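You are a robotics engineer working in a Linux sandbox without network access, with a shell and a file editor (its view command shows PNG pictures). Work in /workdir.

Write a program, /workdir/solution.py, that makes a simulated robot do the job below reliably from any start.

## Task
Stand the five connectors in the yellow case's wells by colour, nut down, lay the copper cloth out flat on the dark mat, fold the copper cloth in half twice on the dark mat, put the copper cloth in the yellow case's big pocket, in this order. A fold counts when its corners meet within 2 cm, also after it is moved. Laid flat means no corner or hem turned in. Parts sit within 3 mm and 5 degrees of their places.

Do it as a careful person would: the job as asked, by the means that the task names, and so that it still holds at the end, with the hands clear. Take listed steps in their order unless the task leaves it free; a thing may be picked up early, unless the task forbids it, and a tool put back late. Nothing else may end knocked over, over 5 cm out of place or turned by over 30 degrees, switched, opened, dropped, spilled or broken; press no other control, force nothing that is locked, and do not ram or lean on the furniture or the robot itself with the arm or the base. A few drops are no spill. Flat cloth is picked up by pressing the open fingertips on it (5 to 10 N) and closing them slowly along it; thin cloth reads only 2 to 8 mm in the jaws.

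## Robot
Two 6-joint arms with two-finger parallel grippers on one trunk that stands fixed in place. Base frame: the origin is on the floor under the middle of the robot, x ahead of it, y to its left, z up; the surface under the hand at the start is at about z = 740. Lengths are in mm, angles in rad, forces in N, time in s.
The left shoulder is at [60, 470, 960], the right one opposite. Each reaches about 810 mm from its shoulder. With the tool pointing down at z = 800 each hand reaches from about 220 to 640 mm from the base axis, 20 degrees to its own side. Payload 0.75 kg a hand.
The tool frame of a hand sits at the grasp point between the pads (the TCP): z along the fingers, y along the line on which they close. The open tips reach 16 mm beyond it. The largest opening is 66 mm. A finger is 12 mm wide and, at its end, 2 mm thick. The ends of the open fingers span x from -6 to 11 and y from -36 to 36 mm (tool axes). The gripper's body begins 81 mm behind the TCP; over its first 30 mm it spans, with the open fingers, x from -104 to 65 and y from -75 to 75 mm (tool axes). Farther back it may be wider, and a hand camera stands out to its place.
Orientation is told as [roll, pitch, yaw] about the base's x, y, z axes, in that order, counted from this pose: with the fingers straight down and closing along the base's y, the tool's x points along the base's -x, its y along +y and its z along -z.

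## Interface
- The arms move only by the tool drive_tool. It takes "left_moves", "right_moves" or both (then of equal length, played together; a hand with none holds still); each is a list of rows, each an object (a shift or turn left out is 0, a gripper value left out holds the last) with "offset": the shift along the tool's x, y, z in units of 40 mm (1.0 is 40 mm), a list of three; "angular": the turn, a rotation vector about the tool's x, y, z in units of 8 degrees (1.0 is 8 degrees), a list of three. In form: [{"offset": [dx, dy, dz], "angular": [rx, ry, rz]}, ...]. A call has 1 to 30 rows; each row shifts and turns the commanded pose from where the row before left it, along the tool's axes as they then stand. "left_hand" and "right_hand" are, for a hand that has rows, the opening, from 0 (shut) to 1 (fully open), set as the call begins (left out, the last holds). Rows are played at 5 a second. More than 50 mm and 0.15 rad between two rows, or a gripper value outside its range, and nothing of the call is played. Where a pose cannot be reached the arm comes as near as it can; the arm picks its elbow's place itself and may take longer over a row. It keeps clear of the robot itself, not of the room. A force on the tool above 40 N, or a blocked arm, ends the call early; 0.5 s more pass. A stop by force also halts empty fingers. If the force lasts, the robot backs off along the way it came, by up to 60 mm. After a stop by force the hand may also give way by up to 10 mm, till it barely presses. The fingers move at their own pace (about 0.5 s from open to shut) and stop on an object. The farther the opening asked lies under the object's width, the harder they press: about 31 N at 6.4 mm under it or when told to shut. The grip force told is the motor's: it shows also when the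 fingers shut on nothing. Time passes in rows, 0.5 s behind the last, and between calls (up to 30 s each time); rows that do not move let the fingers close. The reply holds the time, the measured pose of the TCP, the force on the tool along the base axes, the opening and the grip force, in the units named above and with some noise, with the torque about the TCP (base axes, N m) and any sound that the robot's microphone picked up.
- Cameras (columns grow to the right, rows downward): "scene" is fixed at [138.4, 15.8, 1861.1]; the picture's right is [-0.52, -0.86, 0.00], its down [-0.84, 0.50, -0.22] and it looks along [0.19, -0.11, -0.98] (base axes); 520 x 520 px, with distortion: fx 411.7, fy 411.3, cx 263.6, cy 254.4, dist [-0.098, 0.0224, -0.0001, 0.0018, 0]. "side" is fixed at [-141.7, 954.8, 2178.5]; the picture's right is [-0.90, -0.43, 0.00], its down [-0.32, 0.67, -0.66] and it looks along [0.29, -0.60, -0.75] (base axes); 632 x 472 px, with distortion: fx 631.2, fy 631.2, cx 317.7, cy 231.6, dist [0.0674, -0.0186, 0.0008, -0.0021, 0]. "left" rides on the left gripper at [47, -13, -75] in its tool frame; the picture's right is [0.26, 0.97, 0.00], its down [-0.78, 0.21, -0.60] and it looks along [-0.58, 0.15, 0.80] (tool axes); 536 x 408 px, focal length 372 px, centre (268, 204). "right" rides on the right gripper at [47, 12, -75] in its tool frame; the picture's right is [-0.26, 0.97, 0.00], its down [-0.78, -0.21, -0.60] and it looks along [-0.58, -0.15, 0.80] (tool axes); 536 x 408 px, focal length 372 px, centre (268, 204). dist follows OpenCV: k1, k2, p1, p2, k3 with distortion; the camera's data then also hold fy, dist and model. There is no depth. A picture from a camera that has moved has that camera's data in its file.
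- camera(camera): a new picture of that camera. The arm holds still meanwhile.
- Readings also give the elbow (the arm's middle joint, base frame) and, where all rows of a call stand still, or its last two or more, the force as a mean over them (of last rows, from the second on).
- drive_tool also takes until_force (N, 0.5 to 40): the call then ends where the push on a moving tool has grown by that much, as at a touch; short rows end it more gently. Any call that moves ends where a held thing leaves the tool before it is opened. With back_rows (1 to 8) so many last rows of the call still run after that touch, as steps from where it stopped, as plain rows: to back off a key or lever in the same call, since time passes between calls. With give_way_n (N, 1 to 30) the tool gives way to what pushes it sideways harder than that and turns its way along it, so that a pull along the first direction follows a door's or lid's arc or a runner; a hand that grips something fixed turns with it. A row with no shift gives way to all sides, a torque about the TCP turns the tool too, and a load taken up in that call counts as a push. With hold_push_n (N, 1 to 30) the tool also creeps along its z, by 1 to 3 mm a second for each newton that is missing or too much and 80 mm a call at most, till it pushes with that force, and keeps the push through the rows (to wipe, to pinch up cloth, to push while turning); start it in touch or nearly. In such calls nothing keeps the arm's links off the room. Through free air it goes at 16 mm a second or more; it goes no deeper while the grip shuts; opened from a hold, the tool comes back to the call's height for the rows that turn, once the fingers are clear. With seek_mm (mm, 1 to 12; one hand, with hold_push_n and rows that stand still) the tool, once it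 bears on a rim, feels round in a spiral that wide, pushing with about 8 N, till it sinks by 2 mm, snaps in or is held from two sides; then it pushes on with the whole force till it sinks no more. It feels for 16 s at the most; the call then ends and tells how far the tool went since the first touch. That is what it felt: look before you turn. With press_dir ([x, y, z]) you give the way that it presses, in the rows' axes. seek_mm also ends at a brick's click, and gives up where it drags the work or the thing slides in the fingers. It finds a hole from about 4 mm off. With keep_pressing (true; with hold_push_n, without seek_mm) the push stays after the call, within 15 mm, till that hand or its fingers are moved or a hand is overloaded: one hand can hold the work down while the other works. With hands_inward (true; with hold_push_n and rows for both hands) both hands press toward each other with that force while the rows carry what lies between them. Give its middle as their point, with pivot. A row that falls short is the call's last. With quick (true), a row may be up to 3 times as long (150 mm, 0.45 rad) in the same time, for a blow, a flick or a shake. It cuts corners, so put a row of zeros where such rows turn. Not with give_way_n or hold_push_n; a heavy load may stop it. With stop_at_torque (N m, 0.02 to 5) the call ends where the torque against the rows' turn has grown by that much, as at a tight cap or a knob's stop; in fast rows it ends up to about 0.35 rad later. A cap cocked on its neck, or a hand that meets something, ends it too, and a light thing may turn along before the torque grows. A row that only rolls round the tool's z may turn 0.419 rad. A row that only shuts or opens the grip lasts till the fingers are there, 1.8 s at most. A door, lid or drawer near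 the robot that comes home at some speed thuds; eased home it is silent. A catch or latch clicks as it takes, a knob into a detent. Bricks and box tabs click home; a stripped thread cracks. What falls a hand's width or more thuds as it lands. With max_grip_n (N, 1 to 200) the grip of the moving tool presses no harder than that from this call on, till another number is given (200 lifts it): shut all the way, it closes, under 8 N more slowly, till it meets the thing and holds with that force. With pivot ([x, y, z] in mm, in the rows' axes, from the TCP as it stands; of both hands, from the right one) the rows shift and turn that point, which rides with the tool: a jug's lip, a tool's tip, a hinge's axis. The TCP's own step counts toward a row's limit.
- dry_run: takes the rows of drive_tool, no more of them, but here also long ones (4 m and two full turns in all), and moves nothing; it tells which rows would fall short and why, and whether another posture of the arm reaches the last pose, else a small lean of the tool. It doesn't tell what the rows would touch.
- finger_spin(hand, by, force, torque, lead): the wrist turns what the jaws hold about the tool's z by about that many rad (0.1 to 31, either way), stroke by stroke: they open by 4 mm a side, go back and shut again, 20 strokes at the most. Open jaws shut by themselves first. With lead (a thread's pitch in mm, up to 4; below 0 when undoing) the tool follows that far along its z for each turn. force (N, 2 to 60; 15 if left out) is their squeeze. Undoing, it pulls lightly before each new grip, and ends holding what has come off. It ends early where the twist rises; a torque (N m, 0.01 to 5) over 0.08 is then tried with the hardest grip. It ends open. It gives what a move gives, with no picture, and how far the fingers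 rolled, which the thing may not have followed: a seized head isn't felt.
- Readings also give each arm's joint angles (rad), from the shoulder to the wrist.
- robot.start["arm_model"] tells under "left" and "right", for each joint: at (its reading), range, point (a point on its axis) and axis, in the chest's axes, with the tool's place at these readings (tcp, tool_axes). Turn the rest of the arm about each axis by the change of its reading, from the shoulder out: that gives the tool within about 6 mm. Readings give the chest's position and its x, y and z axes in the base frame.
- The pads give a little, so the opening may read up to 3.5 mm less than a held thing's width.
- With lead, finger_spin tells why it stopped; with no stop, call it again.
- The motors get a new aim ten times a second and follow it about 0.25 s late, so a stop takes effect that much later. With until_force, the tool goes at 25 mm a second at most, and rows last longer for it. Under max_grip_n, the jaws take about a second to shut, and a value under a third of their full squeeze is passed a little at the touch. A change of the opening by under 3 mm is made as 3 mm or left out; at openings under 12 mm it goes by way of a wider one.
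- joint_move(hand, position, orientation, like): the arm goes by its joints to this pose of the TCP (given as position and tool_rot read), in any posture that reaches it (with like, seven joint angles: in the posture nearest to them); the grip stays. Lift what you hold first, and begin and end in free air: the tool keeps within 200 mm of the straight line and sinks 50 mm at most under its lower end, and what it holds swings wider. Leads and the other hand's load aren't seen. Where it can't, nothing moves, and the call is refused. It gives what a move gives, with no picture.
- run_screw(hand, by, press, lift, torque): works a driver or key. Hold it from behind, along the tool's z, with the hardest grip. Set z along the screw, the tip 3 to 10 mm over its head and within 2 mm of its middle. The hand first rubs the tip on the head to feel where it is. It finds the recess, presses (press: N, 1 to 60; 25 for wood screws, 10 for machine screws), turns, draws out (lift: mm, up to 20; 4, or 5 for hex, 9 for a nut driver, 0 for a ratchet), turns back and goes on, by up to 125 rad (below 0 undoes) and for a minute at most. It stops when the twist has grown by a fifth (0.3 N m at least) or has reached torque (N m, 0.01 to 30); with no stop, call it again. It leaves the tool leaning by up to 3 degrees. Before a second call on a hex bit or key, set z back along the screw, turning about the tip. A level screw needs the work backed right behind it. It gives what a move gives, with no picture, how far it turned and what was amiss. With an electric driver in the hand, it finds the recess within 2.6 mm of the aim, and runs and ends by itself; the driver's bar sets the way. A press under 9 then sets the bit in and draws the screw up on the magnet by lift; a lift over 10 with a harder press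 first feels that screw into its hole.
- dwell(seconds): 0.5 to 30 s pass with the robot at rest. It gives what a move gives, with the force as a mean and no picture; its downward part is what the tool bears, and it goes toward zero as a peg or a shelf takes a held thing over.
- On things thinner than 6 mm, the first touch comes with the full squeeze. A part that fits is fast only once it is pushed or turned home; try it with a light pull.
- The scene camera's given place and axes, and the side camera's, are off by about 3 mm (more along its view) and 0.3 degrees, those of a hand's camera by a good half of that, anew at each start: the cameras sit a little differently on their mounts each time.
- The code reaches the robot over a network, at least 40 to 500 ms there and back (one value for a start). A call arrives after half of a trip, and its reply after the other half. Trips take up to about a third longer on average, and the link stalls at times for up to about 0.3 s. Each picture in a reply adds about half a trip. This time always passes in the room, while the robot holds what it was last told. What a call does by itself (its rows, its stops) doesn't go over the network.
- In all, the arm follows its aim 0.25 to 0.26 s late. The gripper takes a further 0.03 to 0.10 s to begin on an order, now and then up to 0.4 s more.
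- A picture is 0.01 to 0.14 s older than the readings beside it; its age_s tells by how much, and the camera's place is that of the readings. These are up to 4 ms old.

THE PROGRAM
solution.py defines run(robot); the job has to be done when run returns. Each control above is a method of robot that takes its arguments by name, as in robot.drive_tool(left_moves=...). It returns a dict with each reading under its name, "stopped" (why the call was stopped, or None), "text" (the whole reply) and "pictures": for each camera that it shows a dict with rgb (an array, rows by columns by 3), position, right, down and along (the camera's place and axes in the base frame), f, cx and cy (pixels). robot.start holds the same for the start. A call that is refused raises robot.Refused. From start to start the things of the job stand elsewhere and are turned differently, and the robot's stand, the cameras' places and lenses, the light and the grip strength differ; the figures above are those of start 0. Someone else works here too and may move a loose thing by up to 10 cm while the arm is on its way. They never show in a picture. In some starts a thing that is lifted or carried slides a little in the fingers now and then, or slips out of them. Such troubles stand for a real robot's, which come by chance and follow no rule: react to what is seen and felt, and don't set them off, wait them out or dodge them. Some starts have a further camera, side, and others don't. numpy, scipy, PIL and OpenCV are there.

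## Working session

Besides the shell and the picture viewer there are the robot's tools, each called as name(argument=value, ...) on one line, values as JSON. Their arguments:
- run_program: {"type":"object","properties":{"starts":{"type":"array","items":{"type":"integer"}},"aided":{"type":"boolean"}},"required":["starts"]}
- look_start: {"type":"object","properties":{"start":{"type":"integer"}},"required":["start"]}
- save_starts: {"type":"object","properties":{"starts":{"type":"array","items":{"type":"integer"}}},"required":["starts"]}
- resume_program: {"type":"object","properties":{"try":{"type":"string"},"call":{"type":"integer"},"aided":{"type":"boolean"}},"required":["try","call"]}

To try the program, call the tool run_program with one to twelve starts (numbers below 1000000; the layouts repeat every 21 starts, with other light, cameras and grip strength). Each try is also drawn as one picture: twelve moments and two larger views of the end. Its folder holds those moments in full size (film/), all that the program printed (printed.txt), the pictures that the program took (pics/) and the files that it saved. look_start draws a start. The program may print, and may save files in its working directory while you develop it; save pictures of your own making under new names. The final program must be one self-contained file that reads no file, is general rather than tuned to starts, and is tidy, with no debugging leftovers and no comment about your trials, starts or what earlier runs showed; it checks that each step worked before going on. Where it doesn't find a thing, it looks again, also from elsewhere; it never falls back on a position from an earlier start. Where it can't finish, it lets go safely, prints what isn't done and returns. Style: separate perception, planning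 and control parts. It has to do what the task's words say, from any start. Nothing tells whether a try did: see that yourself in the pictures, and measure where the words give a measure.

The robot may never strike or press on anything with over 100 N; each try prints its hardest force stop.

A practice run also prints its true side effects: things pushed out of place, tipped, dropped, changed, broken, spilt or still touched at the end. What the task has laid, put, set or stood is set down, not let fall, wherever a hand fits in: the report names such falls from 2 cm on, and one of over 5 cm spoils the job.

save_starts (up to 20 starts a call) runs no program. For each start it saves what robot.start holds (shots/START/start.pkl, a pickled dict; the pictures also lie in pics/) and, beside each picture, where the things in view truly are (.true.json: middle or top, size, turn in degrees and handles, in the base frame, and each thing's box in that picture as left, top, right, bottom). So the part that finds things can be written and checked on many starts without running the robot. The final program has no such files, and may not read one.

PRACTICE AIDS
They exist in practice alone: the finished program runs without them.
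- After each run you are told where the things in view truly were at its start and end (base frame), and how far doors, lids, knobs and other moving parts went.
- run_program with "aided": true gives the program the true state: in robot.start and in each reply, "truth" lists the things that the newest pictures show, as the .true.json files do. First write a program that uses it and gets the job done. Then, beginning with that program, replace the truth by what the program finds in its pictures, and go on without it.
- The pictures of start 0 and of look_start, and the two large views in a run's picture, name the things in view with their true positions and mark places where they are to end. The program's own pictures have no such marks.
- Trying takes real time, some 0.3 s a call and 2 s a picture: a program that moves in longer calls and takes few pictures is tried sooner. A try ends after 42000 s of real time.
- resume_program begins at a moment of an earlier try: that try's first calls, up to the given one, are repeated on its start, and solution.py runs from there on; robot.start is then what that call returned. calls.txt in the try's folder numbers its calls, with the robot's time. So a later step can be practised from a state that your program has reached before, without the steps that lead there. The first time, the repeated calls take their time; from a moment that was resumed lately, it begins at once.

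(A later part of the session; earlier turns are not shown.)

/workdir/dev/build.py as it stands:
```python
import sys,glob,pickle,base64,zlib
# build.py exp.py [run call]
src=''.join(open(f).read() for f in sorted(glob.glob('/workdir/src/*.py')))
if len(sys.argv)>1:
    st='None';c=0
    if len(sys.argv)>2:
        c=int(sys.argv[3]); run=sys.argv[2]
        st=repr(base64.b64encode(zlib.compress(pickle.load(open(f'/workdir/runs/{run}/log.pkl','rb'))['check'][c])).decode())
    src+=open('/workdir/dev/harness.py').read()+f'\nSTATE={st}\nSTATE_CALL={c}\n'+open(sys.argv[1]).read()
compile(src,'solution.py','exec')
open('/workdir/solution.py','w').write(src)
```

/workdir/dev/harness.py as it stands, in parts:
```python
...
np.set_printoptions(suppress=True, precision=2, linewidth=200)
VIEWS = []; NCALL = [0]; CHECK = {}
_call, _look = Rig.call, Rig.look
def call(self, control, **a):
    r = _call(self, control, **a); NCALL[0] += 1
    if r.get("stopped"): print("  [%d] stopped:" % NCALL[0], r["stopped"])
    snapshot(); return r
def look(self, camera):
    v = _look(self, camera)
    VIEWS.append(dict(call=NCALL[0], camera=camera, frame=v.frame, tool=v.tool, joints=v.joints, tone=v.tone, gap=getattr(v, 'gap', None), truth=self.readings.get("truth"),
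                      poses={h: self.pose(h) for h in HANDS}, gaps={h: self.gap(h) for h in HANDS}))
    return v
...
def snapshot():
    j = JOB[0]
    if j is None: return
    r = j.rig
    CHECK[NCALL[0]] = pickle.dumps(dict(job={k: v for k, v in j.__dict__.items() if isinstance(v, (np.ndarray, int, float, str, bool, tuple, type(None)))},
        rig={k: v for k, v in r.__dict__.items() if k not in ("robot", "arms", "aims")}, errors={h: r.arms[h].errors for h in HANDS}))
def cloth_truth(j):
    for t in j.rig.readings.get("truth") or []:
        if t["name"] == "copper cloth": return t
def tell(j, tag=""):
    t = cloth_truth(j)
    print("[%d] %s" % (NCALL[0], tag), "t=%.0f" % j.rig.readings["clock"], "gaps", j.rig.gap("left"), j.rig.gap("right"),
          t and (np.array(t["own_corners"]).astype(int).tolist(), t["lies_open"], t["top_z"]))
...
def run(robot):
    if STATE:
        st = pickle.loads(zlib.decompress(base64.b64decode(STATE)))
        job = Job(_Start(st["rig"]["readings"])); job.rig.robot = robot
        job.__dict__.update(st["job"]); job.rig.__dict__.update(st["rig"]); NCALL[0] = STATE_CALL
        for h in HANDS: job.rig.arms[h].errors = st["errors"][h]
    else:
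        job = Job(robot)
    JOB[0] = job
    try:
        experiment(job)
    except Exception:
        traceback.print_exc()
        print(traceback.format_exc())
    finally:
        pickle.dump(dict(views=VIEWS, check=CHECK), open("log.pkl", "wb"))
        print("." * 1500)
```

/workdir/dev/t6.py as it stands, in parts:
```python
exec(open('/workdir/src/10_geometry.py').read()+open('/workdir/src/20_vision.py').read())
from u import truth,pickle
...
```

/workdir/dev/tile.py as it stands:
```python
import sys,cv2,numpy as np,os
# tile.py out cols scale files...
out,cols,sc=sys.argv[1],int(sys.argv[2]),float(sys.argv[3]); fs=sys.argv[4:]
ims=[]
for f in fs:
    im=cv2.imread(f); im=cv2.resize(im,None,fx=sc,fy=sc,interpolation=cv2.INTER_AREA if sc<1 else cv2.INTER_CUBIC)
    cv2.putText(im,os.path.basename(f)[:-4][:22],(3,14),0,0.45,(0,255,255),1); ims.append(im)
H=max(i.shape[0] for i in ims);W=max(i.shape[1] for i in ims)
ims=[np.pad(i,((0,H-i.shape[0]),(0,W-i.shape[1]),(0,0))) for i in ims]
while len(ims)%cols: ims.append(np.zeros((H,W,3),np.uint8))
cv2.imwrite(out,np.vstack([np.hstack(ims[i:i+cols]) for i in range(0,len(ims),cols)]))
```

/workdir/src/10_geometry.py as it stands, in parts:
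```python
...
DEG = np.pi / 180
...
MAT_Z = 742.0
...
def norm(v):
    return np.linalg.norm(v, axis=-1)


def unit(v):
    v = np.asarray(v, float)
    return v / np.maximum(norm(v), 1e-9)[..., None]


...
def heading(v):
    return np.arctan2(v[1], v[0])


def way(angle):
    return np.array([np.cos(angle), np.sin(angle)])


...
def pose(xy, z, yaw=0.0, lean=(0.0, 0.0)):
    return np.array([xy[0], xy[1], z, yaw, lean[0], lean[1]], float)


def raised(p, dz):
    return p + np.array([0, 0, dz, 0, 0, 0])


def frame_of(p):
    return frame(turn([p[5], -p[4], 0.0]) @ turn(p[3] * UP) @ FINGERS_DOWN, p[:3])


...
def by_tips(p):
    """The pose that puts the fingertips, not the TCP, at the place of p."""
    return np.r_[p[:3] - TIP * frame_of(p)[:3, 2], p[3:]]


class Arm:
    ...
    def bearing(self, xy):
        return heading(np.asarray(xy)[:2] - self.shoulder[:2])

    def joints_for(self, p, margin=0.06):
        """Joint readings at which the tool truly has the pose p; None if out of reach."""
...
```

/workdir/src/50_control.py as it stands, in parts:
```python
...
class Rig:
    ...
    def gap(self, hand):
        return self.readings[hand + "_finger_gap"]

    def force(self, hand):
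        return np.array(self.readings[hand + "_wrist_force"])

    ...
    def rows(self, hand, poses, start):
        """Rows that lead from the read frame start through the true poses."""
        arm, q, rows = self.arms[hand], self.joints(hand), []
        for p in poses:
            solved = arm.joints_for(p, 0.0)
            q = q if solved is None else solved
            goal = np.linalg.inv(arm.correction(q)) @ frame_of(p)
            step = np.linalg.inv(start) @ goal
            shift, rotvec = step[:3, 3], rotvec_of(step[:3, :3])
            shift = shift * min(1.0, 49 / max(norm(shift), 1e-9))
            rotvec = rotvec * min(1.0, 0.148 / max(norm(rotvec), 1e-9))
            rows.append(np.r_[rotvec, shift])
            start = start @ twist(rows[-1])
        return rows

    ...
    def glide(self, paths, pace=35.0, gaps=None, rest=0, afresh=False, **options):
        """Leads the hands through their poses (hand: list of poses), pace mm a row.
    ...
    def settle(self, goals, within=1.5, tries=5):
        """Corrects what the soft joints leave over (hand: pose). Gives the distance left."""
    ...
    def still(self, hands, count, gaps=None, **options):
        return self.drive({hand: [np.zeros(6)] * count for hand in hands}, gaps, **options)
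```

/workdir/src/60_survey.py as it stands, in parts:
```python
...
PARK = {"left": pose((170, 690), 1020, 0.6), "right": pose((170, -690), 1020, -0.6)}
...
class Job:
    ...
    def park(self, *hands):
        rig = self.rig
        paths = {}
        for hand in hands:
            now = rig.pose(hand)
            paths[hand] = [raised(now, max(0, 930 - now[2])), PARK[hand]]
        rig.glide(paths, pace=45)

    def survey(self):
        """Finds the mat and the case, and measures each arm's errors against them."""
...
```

```bash
cd /workdir/dev; python3 - <<'E'
s=open('harness.py').read()
s=s.replace('''        print("." * 1500)\n''','''        open("log.txt", "w").write("".join(OUT))\n''').replace("        traceback.print_exc()\n","        builtins.print('EXCEPTION')\n")
s=s.replace("VIEWS = [];","""import builtins, io
OUT = []
def print(*a):
    f = io.StringIO(); builtins.print(*a, file=f); OUT.append(f.getvalue())
VIEWS = [];""")
open('harness.py','w').write(s)
E
cat > common.py <<'E'
def pinch(job,hand,xy,yaw,lean=0,gap=30,z=MAT_Z,push=7,pic=False):
    rig=job.rig
    g=by_tips(pose(xy,z,yaw,way(yaw)*lean))
    rig.glide({hand:[raised(g,70),raised(g,12)]},gaps={hand:gap})
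    print('settle',rig.settle({hand:raised(g,10)},2,3))
    if pic: rig.look(hand)
    rig.still([hand],8,hold_push_n=push)
    print('pressed',rig.pose(hand)-g,rig.force(hand))
    if pic: rig.look(hand)
    rig.still([hand],8,gaps={hand:0},hold_push_n=push,max_grip_n=25)
    print('closed',rig.pose(hand)-g,rig.force(hand),rig.gap(hand),rig.readings[hand+'_grip_force'])
    if pic: rig.look(hand)
    return g
E
cat common.py > e2.py; cat >> e2.py <<'E'
def experiment(job):
    rig=job.rig
    rig.glide({'left':[pose((330,260),950,-20*DEG)]})
    g=pinch(job,'left',(352,236),-15*DEG,z=740,pic=True); tell(job)
    rig.glide({'left':[raised(g,80)]},pace=20); rig.look('left'); tell(job)
    rig.glide({'left':[pose((400,150),1000,-40*DEG,way(-40*DEG)*.4),pose((430,50),1210,-45*DEG,way(-45*DEG)*.9)],'right':[pose((200,-450),1020,40*DEG),pose((250,-280),1000,60*DEG,way(60*DEG)*.8)]},pace=25,rest=5)
    for c in('scene','side','right','left'): rig.look(c)
    tell(job)
    job.park('right')
    rig.glide({'left':[pose((480,-60),1170,-45*DEG,way(-45*DEG)*.9),pose((380,80),900,-45*DEG,way(-45*DEG)*.4),pose((290,180),775,-45*DEG)]},pace=20,rest=3)
    for c in('scene','side','left'): rig.look(c)
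    tell(job)
    rig.still(['left'],3,gaps={'left':40}); job.park('left')
    for c in('scene','side'): rig.look(c)
    tell(job)
E
python3 build.py e2.py 005_start0 38
```

```text
(no output)
```

resume_program(try="005_start0", call=38, aided=true)

```text
start 0: the program ran to its end; ended at 131 s after 27 calls; force stops 0; side effects: none; picture: runs/006_start0/film.png
truly, at the start (base frame, mm): red attenuator middle [313.0, -580.0, 768.0], turned -94.0 degrees; orange attenuator middle [222.0, -409.0, 768.0], turned -172.0 degrees; blue attenuator middle [226.0, -301.0, 768.0], turned -99.0 degrees; white finned load middle [253.0, -523.0, 769.0], turned -159.0 degrees; green stub aerial middle [259.0, -344.0, 780.0], turned -52.0 degrees; copper cloth middle [429.0, 304.0, 762.0], its own corners [[524.0, 330.0, 741.0], [429.0, 302.0, 741.0], [327.0, 242.0, 741.0], [506.0, 333.0, 760.0]], 19% lying open; dark mat top [430.0, -30.0, 742.0], turned -90.0 degrees; yellow case's big pocket top [465.0, -375.0, 744.0], turned -90.0 degrees; yellow case middle [435.0, -375.0, 757.0], turned -90.0 degrees; leaflet middle [777.0, 18.0, 873.0], turned -97.0 degrees
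truly, at the end (base frame, mm): red attenuator middle [313.0, -580.0, 768.0], turned -94.0 degrees; orange attenuator middle [222.0, -409.0, 768.0], turned -172.0 degrees; blue attenuator middle [226.0, -301.0, 768.0], turned -99.0 degrees; white finned load middle [253.0, -523.0, 769.0], turned -159.0 degrees; green stub aerial middle [259.0, -344.0, 780.0], turned -52.0 degrees; copper cloth middle [512.0, -72.0, 768.0], its own corners [[488.0, -103.0, 743.0], [557.0, -65.0, 743.0], [605.0, -92.0, 761.0], [479.0, -141.0, 755.0]], 17% lying open; dark mat top [430.0, -30.0, 742.0], turned -90.0 degrees; yellow case's big pocket top [465.0, -375.0, 744.0], turned -90.0 degrees
```

```bash
cd /workdir; r=$(ls -d runs/* | tail -1); echo $r; cat $r/log.txt; ls $r/pics/*.png | xargs -n1 basename | tr '\n' ' '; tail -3 $r/calls.txt
```

```text
runs/006_start0
settle 2.791960592558751
pressed [-1.02 -0.97  5.43 -0.01 -0.    0.  ] [ 0.  -0.1  5.1]
closed [-0.33 -1.68  5.42 -0.    0.   -0.  ] [-0.4 -0.1  6.3] 2.1 31.3
[48]  t=101 gaps 2.1 65.9 ([[524, 330, 741], [429, 302, 741], [330, 241, 751], [505, 334, 761]], 0.18, 796.0)
[50]  t=104 gaps 2.1 65.9 ([[524, 330, 741], [429, 303, 741], [322, 247, 813], [507, 333, 759]], 0.18, 814.0)
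[55]  t=110 gaps 2.1 65.9 ([[440, -26, 786], [541, 29, 930], [423, 57, 1176], [416, -38, 953]], 0.09, 1204.0)
[61]  t=122 gaps 2.1 65.9 ([[480, -103, 749], [577, -65, 835], [463, -41, 1088], [472, -139, 858]], 0.09, 1112.0)
[65]  t=130 gaps 40.1 65.9 ([[488, -103, 743], [557, -65, 743], [605, -92, 761], [479, -141, 755]], 0.17, 816.0)
050_scene.png 057_left.png 060_left.png 062_left.png 065_left.png 068_scene.png 069_side.png 070_right.png 071_left.png 076_scene.png 077_side.png 078_left.png 082_scene.png 083_side.png 63 130.0 s drive_tool
64 130.4 s camera
65 131.1 s camera
```

```bash
cd /workdir/runs/006_start0/pics; python3 /workdir/dev/tile.py /workdir/pics/a.png 4 0.75 057_left.png 060_left.png 062_left.png 065_left.png 068_scene.png 069_side.png 070_right.png 071_left.png 076_scene.png 077_side.png 078_left.png 082_scene.png; cat ../calls.txt | tail -28 | tr '\n' ';'
```

```text
38 84.7 s camera;39 88.7 s drive_tool;40 90.8 s drive_tool;41 91.9 s drive_tool;42 93.0 s drive_tool;43 94.2 s drive_tool;44 94.6 s camera;45 97.3 s drive_tool;46 97.7 s camera;47 101.3 s drive_tool;48 101.7 s camera;49 103.6 s drive_tool;50 104.0 s camera;51 110.5 s drive_tool;52 110.9 s camera;53 111.5 s camera;54 112.2 s camera;55 112.8 s camera;56 117.2 s drive_tool;57 119.6 s drive_tool;58 121.6 s drive_tool;59 122.0 s camera;60 122.7 s camera;61 123.3 s camera;62 125.2 s drive_tool;63 130.0 s drive_tool;64 130.4 s camera;65 131.1 s camera;
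```

View /workdir/pics/a.png

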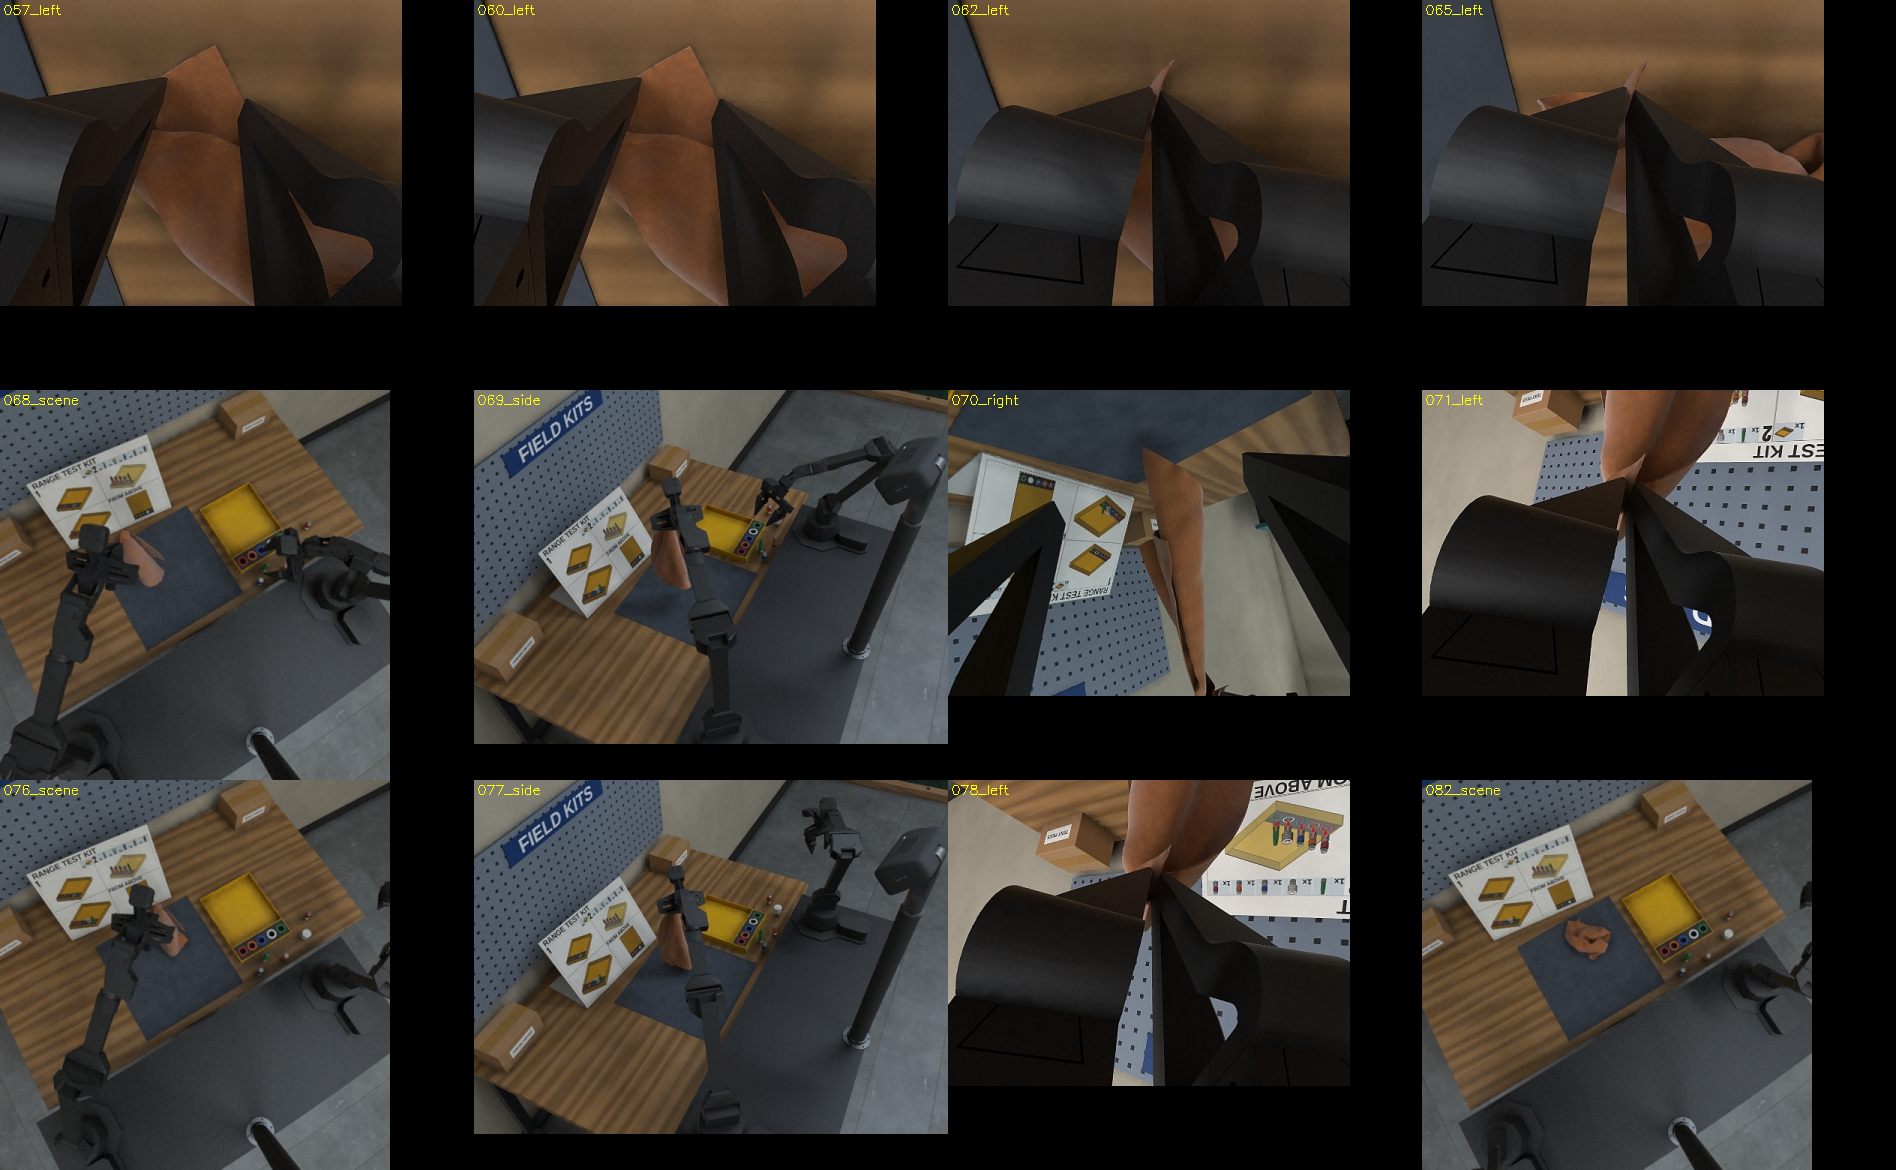

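```bash
cd /workdir; python3 - <<'E'
s=open('src/10_geometry.py').read()
s+='''
    def reaching(self, xy, z, yaw, least=0.0, line=None, most=1.4, spare=22.0):
        """The pose there with the least lean that the arm reaches with room to spare.

        The fingers lean away from the shoulder or, with line, along that heading. None if none does.
        """
        outward = way(self.bearing(xy))
        if line is not None:
            outward = way(line) * (1 if way(line) @ outward >= 0 else -1)
        for lean in np.arange(least, most + 1e-6, 0.04):
            p = pose(xy, z, yaw, outward * lean)
            wrist = p[:3] - self.hand_length * frame_of(p)[:3, 2] - self.errors[6:9]
            if norm(wrist - self.shoulder) < self.span - spare and self.joints_for(p) is not None:
                return p
        return None
'''
open('src/10_geometry.py','w').write(s)
s=open('dev/harness.py').read()
s=s.replace('''    snapshot(); return r''','''    odd = [l for l in r.get("text", "").split("\\n") if l != "taken" and not any(l.startswith(k) for k in ("clock", "left_", "right_", "chest", "left joints allow", "right joints allow"))]
    if odd: print("  [%d] text:" % NCALL[0], odd)
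    snapshot(); return r''')
open('dev/harness.py','w').write(s)
s=open('src/50_control.py').read()
s=s.replace('''            q = q if solved is None else solved
''','''            if solved is None: print("unreachable row", hand, p)
            q = q if solved is None else solved
''')
open('src/50_control.py','w').write(s)
E
cd dev; cat common.py > e3.py; cat >> e3.py <<'E'
def experiment(job):
    rig=job.rig; L=rig.arms['left']; R=rig.arms['right']; m=job.mat
    job.survey(); m=job.mat[:2]
    rig.look('scene'); t=cloth_truth(job); c=np.array(t['own_corners'][2][:2]); d=unit(np.array(t['centre'][:2])-c); d=way(heading(d)-35*DEG)
    rig.glide({'left':[pose(c-d*20,900,heading(d))]}); rig.look('left')
    g=pinch(job,'left',c+20*d,heading(d),z=740,pic=False); rig.look('left'); tell(job)
    y=-60*DEG
    rig.glide({'left':[raised(g,80),L.reaching(m+(-30,200),1000,y,.5),L.reaching(m+(-30,90),1200,y,1.1)],'right':[PARK['right'],pose((200,-450),1020,40*DEG),pose(m+(-200,-280),1000,60*DEG,way(60*DEG)*.7)]},pace=30,rest=5)
    for c in('scene','right'): rig.look(c)
    tell(job)
    job.park('right')
    rig.glide({'left':[L.reaching(m+(-30,-20),1150,y,1.1),L.reaching(m+(-30,20),1020,y,.9),L.reaching(m+(-30,130),850,y,.7),L.reaching(m+(-30,250),780,y,.6)]},pace=25,rest=3)
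    rig.look('scene'); tell(job)
    rig.glide({'right':[pose((250,-400),1020,40*DEG),R.reaching(m+(-50,-130),960,80*DEG)]},pace=45,rest=1); rig.look('right')
E
python3 build.py e3.py
```

```text
(no output)
```

run_program(starts=[1,2,4,5,6,7], aided=true)

```text
start 1: the program ran to its end; ended at 100 s after 49 calls; force stops 0; side effects: shield cloth is still touched; picture: runs/007_start1/film.png
truly, at the start (base frame, mm): red attenuator middle [255.0, -479.0, 768.0], turned -88.0 degrees; orange attenuator middle [253.0, -360.0, 768.0], turned -36.0 degrees; blue attenuator middle [227.0, -282.0, 768.0], turned -95.0 degrees; white finned load middle [350.0, -569.0, 769.0], turned 108.0 degrees; green stub aerial middle [292.0, -560.0, 780.0], turned -145.0 degrees; copper cloth middle [443.0, 336.0, 757.0], its own corners [[533.0, 379.0, 741.0], [437.0, 352.0, 741.0], [334.0, 273.0, 741.0], [510.0, 322.0, 741.0]], 21% lying open; dark mat top [430.0, -30.0, 742.0], turned -90.0 degrees; yellow case's big pocket top [465.0, -375.0, 744.0], turned -90.0 degrees; yellow case middle [435.0, -375.0, 757.0], turned -90.0 degrees
truly, at the end (base frame, mm): red attenuator middle [255.0, -479.0, 768.0], turned -88.0 degrees; orange attenuator middle [253.0, -360.0, 768.0], turned -36.0 degrees; blue attenuator middle [227.0, -282.0, 768.0], turned -95.0 degrees; white finned load middle [350.0, -569.0, 769.0], turned 108.0 degrees; green stub aerial middle [292.0, -560.0, 780.0], turned -145.0 degrees; copper cloth middle [424.0, 37.0, 983.0], its own corners [[430.0, 76.0, 777.0], [402.0, 58.0, 909.0], [401.0, 67.0, 1166.0], [377.0, 42.0, 913.0]], 8% lying open; dark mat top [430.0, -30.0, 742.0], turned -90.0 degrees; yellow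 case's big pocket top [465.0, -375.0, 744.0], turned -90.0 degrees
EXCEPTION

start 2: the program ran to its end; ended at 97 s after 49 calls; force stops 0; side effects: shield cloth is still touched; picture: runs/007_start2/film.png
truly, at the start (base frame, mm): red attenuator middle [251.0, -373.0, 768.0], turned -73.0 degrees; orange attenuator middle [253.0, -451.0, 768.0], turned -97.0 degrees; blue attenuator middle [244.0, -270.0, 768.0], turned -95.0 degrees; white finned load middle [333.0, -562.0, 769.0], turned 32.0 degrees; green stub aerial middle [237.0, -318.0, 780.0], turned 74.0 degrees; copper cloth middle [402.0, 297.0, 759.0], its own corners [[458.0, 384.0, 741.0], [398.0, 311.0, 741.0], [334.0, 197.0, 741.0], [466.0, 361.0, 741.0]], 23% lying open; dark mat top [430.0, -30.0, 742.0], turned -90.0 degrees; yellow case's big pocket top [465.0, -375.0, 744.0], turned -90.0 degrees; yellow case middle [435.0, -375.0, 757.0], turned -90.0 degrees; leaflet middle [789.0, 22.0, 873.0], turned -94.0 degrees
truly, at the end (base frame, mm): red attenuator middle [251.0, -373.0, 768.0], turned -73.0 degrees; orange attenuator middle [253.0, -451.0, 768.0], turned -97.0 degrees; blue attenuator middle [244.0, -270.0, 768.0], turned -95.0 degrees; white finned load middle [333.0, -562.0, 769.0], turned 32.0 degrees; green stub aerial middle [237.0, -318.0, 780.0], turned 74.0 degrees; copper cloth middle [424.0, 36.0, 981.0], its own corners [[459.0, 41.0, 770.0], [371.0, 5.0, 911.0], [400.0, 66.0, 1166.0], [390.0, 48.0, 911.0]], 10% lying open; dark mat top [430.0, -30.0, 742.0], turned -90.0 degrees; yellow case's big pocket top [465.0, -375.0, 744.0], turned -90.0 degrees
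EXCEPTION

start 4: the program ran to its end; ended at 98 s after 49 calls; force stops 0; side effects: none; picture: runs/007_start4/film.png
truly, at the start (base frame, mm): red attenuator middle [281.0, -480.0, 768.0], turned -136.0 degrees; orange attenuator middle [445.0, -532.0, 768.0], turned -56.0 degrees; blue attenuator middle [289.0, -280.0, 768.0], turned -80.0 degrees; white finned load middle [378.0, -529.0, 769.0], turned -111.0 degrees; green stub aerial middle [286.0, -369.0, 780.0], turned -108.0 degrees; copper cloth middle [451.0, 274.0, 759.0], its own corners [[503.0, 358.0, 750.0], [448.0, 287.0, 741.0], [364.0, 184.0, 741.0], [534.0, 336.0, 741.0]], 24% lying open; dark mat top [480.0, -30.0, 742.0], turned -90.0 degrees; yellow case's big pocket top [515.0, -375.0, 744.0], turned -90.0 degrees; yellow case middle [485.0, -375.0, 757.0], turned -90.0 degrees
truly, at the end (base frame, mm): red attenuator middle [281.0, -480.0, 768.0], turned -136.0 degrees; orange attenuator middle [445.0, -532.0, 768.0], turned -56.0 degrees; blue attenuator middle [289.0, -280.0, 768.0], turned -80.0 degrees; white finned load middle [378.0, -529.0, 769.0], turned -111.0 degrees; green stub aerial middle [286.0, -369.0, 780.0], turned -108.0 degrees; copper cloth middle [451.0, 275.0, 759.0], its own corners [[503.0, 358.0, 750.0], [448.0, 287.0, 741.0], [361.0, 195.0, 741.0], [534.0, 336.0, 741.0]], 23% lying open; dark mat top [480.0, -30.0, 742.0], turned -90.0 degrees; yellow case's big pocket top [515.0, -375.0, 744.0], turned -90.0 degrees
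EXCEPTION

start 5: the program ran to its end; ended at 101 s after 51 calls; force stops 0; side effects: shield cloth is still touched; picture: runs/007_start5/film.png
truly, at the start (base frame, mm): red attenuator middle [241.0, -361.0, 768.0], turned -16.0 degrees; orange attenuator middle [259.0, -409.0, 768.0], turned -100.0 degrees; blue attenuator middle [241.0, -274.0, 768.0], turned -85.0 degrees; white finned load middle [241.0, -494.0, 769.0], turned 85.0 degrees; green stub aerial middle [238.0, -315.0, 780.0], turned -85.0 degrees; copper cloth middle [439.0, 307.0, 761.0], its own corners [[519.0, 359.0, 741.0], [435.0, 323.0, 741.0], [351.0, 230.0, 741.0], [489.0, 298.0, 741.0]], 19% lying open; dark mat top [430.0, -30.0, 742.0], turned -90.0 degrees; yellow case's big pocket top [465.0, -375.0, 744.0], turned -90.0 degrees; yellow case middle [435.0, -375.0, 757.0], turned -90.0 degrees; leaflet middle [751.0, -135.0, 873.0], turned -89.0 degrees
truly, at the end (base frame, mm): red attenuator middle [241.0, -361.0, 768.0], turned -16.0 degrees; orange attenuator middle [259.0, -409.0, 768.0], turned -100.0 degrees; blue attenuator middle [241.0, -274.0, 768.0], turned -85.0 degrees; white finned load middle [241.0, -494.0, 769.0], turned 85.0 degrees; green stub aerial middle [238.0, -315.0, 780.0], turned -85.0 degrees; copper cloth middle [428.0, 38.0, 978.0], its own corners [[445.0, 87.0, 770.0], [417.0, 57.0, 900.0], [406.0, 73.0, 1165.0], [401.0, 53.0, 914.0]], 9% lying open; dark mat top [430.0, -30.0, 742.0], turned -90.0 degrees; yellow case's big pocket top [465.0, -375.0, 744.0], turned -90.0 degrees
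EXCEPTION

start 6: the program ran to its end; ended at 94 s after 49 calls; force stops 0; side effects: shield cloth is still touched; picture: runs/007_start6/film.png
truly, at the start (base frame, mm): red attenuator middle [363.0, -630.0, 768.0], turned 31.0 degrees; orange attenuator middle [332.0, -526.0, 768.0], turned -166.0 degrees; blue attenuator middle [253.0, -270.0, 768.0], turned -111.0 degrees; white finned load middle [235.0, -417.0, 769.0], turned 37.0 degrees; green stub aerial middle [257.0, -331.0, 780.0], turned -91.0 degrees; copper cloth middle [365.0, 285.0, 761.0], its own corners [[471.0, 327.0, 760.0], [373.0, 290.0, 741.0], [246.0, 245.0, 741.0], [435.0, 310.0, 766.0]], 21% lying open; dark mat top [430.0, -30.0, 742.0], turned -90.0 degrees; yellow case's big pocket top [465.0, -375.0, 744.0], turned -90.0 degrees; yellow case middle [435.0, -375.0, 757.0], turned -90.0 degrees
truly, at the end (base frame, mm): red attenuator middle [363.0, -630.0, 768.0], turned 31.0 degrees; orange attenuator middle [332.0, -526.0, 768.0], turned -166.0 degrees; blue attenuator middle [253.0, -270.0, 768.0], turned -111.0 degrees; white finned load middle [235.0, -417.0, 769.0], turned 37.0 degrees; green stub aerial middle [257.0, -331.0, 780.0], turned -91.0 degrees; copper cloth middle [421.0, 36.0, 986.0], its own corners [[426.0, 64.0, 776.0], [435.0, 77.0, 913.0], [402.0, 69.0, 1164.0], [379.0, 35.0, 910.0]], 9% lying open; dark mat top [430.0, -30.0, 742.0], turned -90.0 degrees; yellow case's big pocket top [465.0, -375.0, 744.0], turned -90.0 degrees
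EXCEPTION

start 7: the program ran to its end; ended at 101 s after 49 calls; force stops 0; side effects: shield cloth is still touched; picture: runs/007_start7/film.png
truly, at the start (base frame, mm): red attenuator middle [284.0, -481.0, 768.0], turned 99.0 degrees; orange attenuator middle [291.0, -554.0, 768.0], turned 72.0 degrees; blue attenuator middle [291.0, -317.0, 768.0], turned 33.0 degrees; white finned load middle [342.0, -613.0, 769.0], turned 69.0 degrees; green stub aerial middle [286.0, -374.0, 780.0], turned -111.0 degrees; copper cloth middle [446.0, 298.0, 762.0], its own corners [[521.0, 363.0, 744.0], [442.0, 302.0, 741.0], [377.0, 201.0, 741.0], [519.0, 336.0, 742.0]], 19% lying open; dark mat top [480.0, -80.0, 742.0], turned -90.0 degrees; yellow case's big pocket top [515.0, -425.0, 744.0], turned -90.0 degrees; yellow case middle [485.0, -425.0, 757.0], turned -90.0 degrees
truly, at the end (base frame, mm): red attenuator middle [284.0, -481.0, 768.0], turned 99.0 degrees; orange attenuator middle [291.0, -554.0, 768.0], turned 72.0 degrees; blue attenuator middle [291.0, -317.0, 768.0], turned 33.0 degrees; white finned load middle [342.0, -613.0, 769.0], turned 69.0 degrees; green stub aerial middle [286.0, -374.0, 780.0], turned -111.0 degrees; copper cloth middle [467.0, -17.0, 987.0], its own corners [[508.0, -18.0, 777.0], [513.0, -1.0, 921.0], [455.0, 14.0, 1164.0], [474.0, 28.0, 913.0]], 9% lying open; dark mat top [480.0, -80.0, 742.0], turned -90.0 degrees; yellow case's big pocket top [515.0, -425.0, 744.0], turned -90.0 degrees
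EXCEPTION
```

```bash
cd /workdir; for r in runs/007*; do echo $r; grep -vE "^(left|right) [0-9]" $r/log.txt; done; ls -la --time-style=full-iso runs/007*/film.png
```

```text
runs/007_start1
settle 0.9593929660355748
pressed [-0.24  0.09  3.3  -0.    0.01 -0.  ] [ 0.6 -0.5  5.1]
closed [ 0.29 -0.18  3.19 -0.01  0.01 -0.  ] [-1.6  0.5  6.8] 2.2 32.9
[45]  t=89 gaps 2.2 66.0 ([[533, 379, 741], [437, 352, 741], [338, 272, 751], [510, 321, 741]], 0.21, 795.0)
[48]  t=95 gaps 2.0 66.0 ([[432, 93, 778], [404, 70, 909], [401, 67, 1165], [374, 55, 914]], 0.09, 1194.0)
Traceback (most recent call last):
  File "solution.py", line 797, in run
    experiment(job)
    ~~~~~~~~~~^^^^^
  File "solution.py", line 831, in experiment
    rig.glide({'left':[L.reaching(m+(-30,-20),1150,y,1.1),L.reaching(m+(-30,20),1020,y,.9),L.reaching(m+(-30,130),850,y,.7),L.reaching(m+(-30,250),780,y,.6)]},pace=25,rest=3)
    ~~~~~~~~~^^^^^^^^^^^^^^^^^^^^^^^^^^^^^^^^^^^^^^^^^^^^^^^^^^^^^^^^^^^^^^^^^^^^^^^^^^^^^^^^^^^^^^^^^^^^^^^^^^^^^^^^^^^^^^^^^^^^^^^^^^^^^^^^^^^^^^^^^^^^^^^^^^^^^^^^^^^^^^^^^
  File "solution.py", line 665, in glide
    count = max(max(norm(b[:3] - a[:3]) / pace, norm(b[3:] - a[3:]) / min(0.125, pace / 150))
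  File "solution.py", line 665, in <genexpr>
    count = max(max(norm(b[:3] - a[:3]) / pace, norm(b[3:] - a[3:]) / min(0.125, pace / 150))
                         ~^^^^
TypeError: 'NoneType' object is not subscriptable

runs/007_start2
settle 1.1471856800273508
pressed [ 1.32 -0.65  3.15 -0.    0.01 -0.01] [-0.6 -0.3  8.8]
closed [ 1.63 -0.17  3.25 -0.    0.   -0.  ] [-0.1  0.2  6.9] 2.0 33.0
[45]  t=86 gaps 2.0 66.1 ([[458, 384, 741], [398, 311, 741], [334, 198, 751], [466, 361, 741]], 0.22, 795.0)
[48]  t=93 gaps 2.0 66.1 ([[460, 8, 770], [351, 21, 912], [400, 67, 1165], [385, 49, 910]], 0.11, 1189.0)
Traceback (most recent call last):
  File "solution.py", line 797, in run
    experiment(job)
    ~~~~~~~~~~^^^^^
  File "solution.py", line 831, in experiment
    rig.glide({'left':[L.reaching(m+(-30,-20),1150,y,1.1),L.reaching(m+(-30,20),1020,y,.9),L.reaching(m+(-30,130),850,y,.7),L.reaching(m+(-30,250),780,y,.6)]},pace=25,rest=3)
    ~~~~~~~~~^^^^^^^^^^^^^^^^^^^^^^^^^^^^^^^^^^^^^^^^^^^^^^^^^^^^^^^^^^^^^^^^^^^^^^^^^^^^^^^^^^^^^^^^^^^^^^^^^^^^^^^^^^^^^^^^^^^^^^^^^^^^^^^^^^^^^^^^^^^^^^^^^^^^^^^^^^^^^^^^^
  File "solution.py", line 665, in glide
    count = max(max(norm(b[:3] - a[:3]) / pace, norm(b[3:] - a[3:]) / min(0.125, pace / 150))
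  File "solution.py", line 665, in <genexpr>
    count = max(max(norm(b[:3] - a[:3]) / pace, norm(b[3:] - a[3:]) / min(0.125, pace / 150))
                         ~^^^^
TypeError: 'NoneType' object is not subscriptable

runs/007_start4
settle 1.0581212613598046
pressed [ 0.58 -0.03  5.83 -0.    0.   -0.  ] [-2.4  0.3  8.1]
closed [ 0.37  0.75  4.14 -0.   -0.   -0.  ] [-3.   1.6  7.1] 0.0 25.5
[45]  t=87 gaps 0.0 66.0 ([[503, 358, 750], [448, 287, 741], [362, 194, 741], [534, 336, 741]], 0.23, 796.0)
[48]  t=94 gaps 0.0 66.0 ([[503, 358, 750], [448, 287, 741], [361, 195, 741], [534, 336, 741]], 0.23, 796.0)
Traceback (most recent call last):
  File "solution.py", line 797, in run
    experiment(job)
    ~~~~~~~~~~^^^^^
  File "solution.py", line 831, in experiment
    rig.glide({'left':[L.reaching(m+(-30,-20),1150,y,1.1),L.reaching(m+(-30,20),1020,y,.9),L.reaching(m+(-30,130),850,y,.7),L.reaching(m+(-30,250),780,y,.6)]},pace=25,rest=3)
    ~~~~~~~~~^^^^^^^^^^^^^^^^^^^^^^^^^^^^^^^^^^^^^^^^^^^^^^^^^^^^^^^^^^^^^^^^^^^^^^^^^^^^^^^^^^^^^^^^^^^^^^^^^^^^^^^^^^^^^^^^^^^^^^^^^^^^^^^^^^^^^^^^^^^^^^^^^^^^^^^^^^^^^^^^^
  File "solution.py", line 665, in glide
    count = max(max(norm(b[:3] - a[:3]) / pace, norm(b[3:] - a[3:]) / min(0.125, pace / 150))
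  File "solution.py", line 665, in <genexpr>
    count = max(max(norm(b[:3] - a[:3]) / pace, norm(b[3:] - a[3:]) / min(0.125, pace / 150))
                         ~^^^^
TypeError: 'NoneType' object is not subscriptable

runs/007_start5
settle 2.077077642083506
pressed [ 2.61 -0.85  2.69  0.    0.01 -0.  ] [-3.3  1.6  8.4]
closed [ 3.71 -1.87  2.55 -0.    0.01 -0.  ] [-1.5  0.7  8.6] 2.6 5.9
[47]  t=90 gaps 2.6 66.0 ([[519, 359, 741], [435, 323, 741], [355, 230, 750], [489, 298, 741]], 0.18, 804.0)
[50]  t=97 gaps 2.5 66.0 ([[441, 88, 769], [413, 60, 899], [406, 73, 1164], [401, 53, 913]], 0.09, 1189.0)
Traceback (most recent call last):
  File "solution.py", line 797, in run
    experiment(job)
    ~~~~~~~~~~^^^^^
  File "solution.py", line 831, in experiment
    rig.glide({'left':[L.reaching(m+(-30,-20),1150,y,1.1),L.reaching(m+(-30,20),1020,y,.9),L.reaching(m+(-30,130),850,y,.7),L.reaching(m+(-30,250),780,y,.6)]},pace=25,rest=3)
    ~~~~~~~~~^^^^^^^^^^^^^^^^^^^^^^^^^^^^^^^^^^^^^^^^^^^^^^^^^^^^^^^^^^^^^^^^^^^^^^^^^^^^^^^^^^^^^^^^^^^^^^^^^^^^^^^^^^^^^^^^^^^^^^^^^^^^^^^^^^^^^^^^^^^^^^^^^^^^^^^^^^^^^^^^^
  File "solution.py", line 665, in glide
    count = max(max(norm(b[:3] - a[:3]) / pace, norm(b[3:] - a[3:]) / min(0.125, pace / 150))
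  File "solution.py", line 665, in <genexpr>
    count = max(max(norm(b[:3] - a[:3]) / pace, norm(b[3:] - a[3:]) / min(0.125, pace / 150))
                         ~^^^^
TypeError: 'NoneType' object is not subscriptable

runs/007_start6
settle 1.2655426160147285
pressed [-0.09 -0.39  1.63  0.   -0.   -0.  ] [ 0.  -1.8  5.5]
closed [ 0.31 -0.6   1.64  0.    0.   -0.  ] [1.  0.4 6.2] 2.1 29.1
[45]  t=84 gaps 2.1 65.9 ([[471, 327, 760], [373, 290, 741], [247, 245, 750], [434, 309, 767]], 0.2, 801.0)
[48]  t=90 gaps 2.3 65.9 ([[423, 55, 776], [418, 73, 911], [402, 69, 1163], [379, 10, 909]], 0.1, 1197.0)
Traceback (most recent call last):
  File "solution.py", line 797, in run
    experiment(job)
    ~~~~~~~~~~^^^^^
  File "solution.py", line 831, in experiment
    rig.glide({'left':[L.reaching(m+(-30,-20),1150,y,1.1),L.reaching(m+(-30,20),1020,y,.9),L.reaching(m+(-30,130),850,y,.7),L.reaching(m+(-30,250),780,y,.6)]},pace=25,rest=3)
    ~~~~~~~~~^^^^^^^^^^^^^^^^^^^^^^^^^^^^^^^^^^^^^^^^^^^^^^^^^^^^^^^^^^^^^^^^^^^^^^^^^^^^^^^^^^^^^^^^^^^^^^^^^^^^^^^^^^^^^^^^^^^^^^^^^^^^^^^^^^^^^^^^^^^^^^^^^^^^^^^^^^^^^^^^^
  File "solution.py", line 665, in glide
    count = max(max(norm(b[:3] - a[:3]) / pace, norm(b[3:] - a[3:]) / min(0.125, pace / 150))
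  File "solution.py", line 665, in <genexpr>
    count = max(max(norm(b[:3] - a[:3]) / pace, norm(b[3:] - a[3:]) / min(0.125, pace / 150))
                         ~^^^^
TypeError: 'NoneType' object is not subscriptable

runs/007_start7
settle 1.1554064788546756
pressed [ 1.36 -1.18  3.8   0.    0.01 -0.01] [-1.2  0.9 11.2]
closed [ 1.41 -2.06  3.95  0.    0.01 -0.01] [-1.7  0.4  7.3] 2.3 32.9
[45]  t=90 gaps 2.3 66.1 ([[522, 363, 743], [442, 302, 741], [378, 199, 750], [520, 336, 741]], 0.18, 809.0)
[48]  t=96 gaps 2.3 66.1 ([[502, -7, 775], [513, -5, 920], [455, 15, 1164], [477, 26, 913]], 0.08, 1195.0)
Traceback (most recent call last):
  File "solution.py", line 797, in run
    experiment(job)
    ~~~~~~~~~~^^^^^
  File "solution.py", line 831, in experiment
    rig.glide({'left':[L.reaching(m+(-30,-20),1150,y,1.1),L.reaching(m+(-30,20),1020,y,.9),L.reaching(m+(-30,130),850,y,.7),L.reaching(m+(-30,250),780,y,.6)]},pace=25,rest=3)
    ~~~~~~~~~^^^^^^^^^^^^^^^^^^^^^^^^^^^^^^^^^^^^^^^^^^^^^^^^^^^^^^^^^^^^^^^^^^^^^^^^^^^^^^^^^^^^^^^^^^^^^^^^^^^^^^^^^^^^^^^^^^^^^^^^^^^^^^^^^^^^^^^^^^^^^^^^^^^^^^^^^^^^^^^^^
  File "solution.py", line 665, in glide
    count = max(max(norm(b[:3] - a[:3]) / pace, norm(b[3:] - a[3:]) / min(0.125, pace / 150))
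  File "solution.py", line 665, in <genexpr>
    count = max(max(norm(b[:3] - a[:3]) / pace, norm(b[3:] - a[3:]) / min(0.125, pace / 150))
                         ~^^^^
TypeError: 'NoneType' object is not subscriptable

-rw-r--r-- 1 agent agent  937291 1970-01-01 00:00:00.000000000 +0000 runs/007_start1/film.png
-rw-r--r-- 1 agent agent  946029 1970-01-01 00:00:00.000000000 +0000 runs/007_start2/film.png
-rw-r--r-- 1 agent agent  999948 1970-01-01 00:00:00.000000000 +0000 runs/007_start4/film.png
-rw-r--r-- 1 agent agent 1016492 1970-01-01 00:00:00.000000000 +0000 runs/007_start5/film.png
-rw-r--r-- 1 agent agent 1035699 1970-01-01 00:00:00.000000000 +0000 runs/007_start6/film.png
-rw-r--r-- 1 agent agent  955490 1970-01-01 00:00:00.000000000 +0000 runs/007_start7/film.png
```

```bash
cd /workdir; python3 - <<'E'
import glob,cv2,numpy as np
a=[];b=[]
for i in (1,2,5,6,7,4):
    f=sorted(glob.glob(f'runs/007_start{i}/pics/*_right.png'))[-1]; a.append(cv2.imread(f)[::-1,::-1][:,130:400])
    f=sorted(glob.glob(f'runs/007_start{i}/pics/*_left.png'))[-2]; b.append(cv2.imread(f)[:250,130:400])
cv2.imwrite('pics/a.png',np.vstack([np.hstack(a),np.hstack(b)]))
E
sed -i 's/print(traceback.format_exc())/print("".join(l for l in traceback.format_exc().splitlines(True) if "^^" not in l and "~~" not in l)[-600:])/' dev/harness.py
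```

```text
(no output)
```

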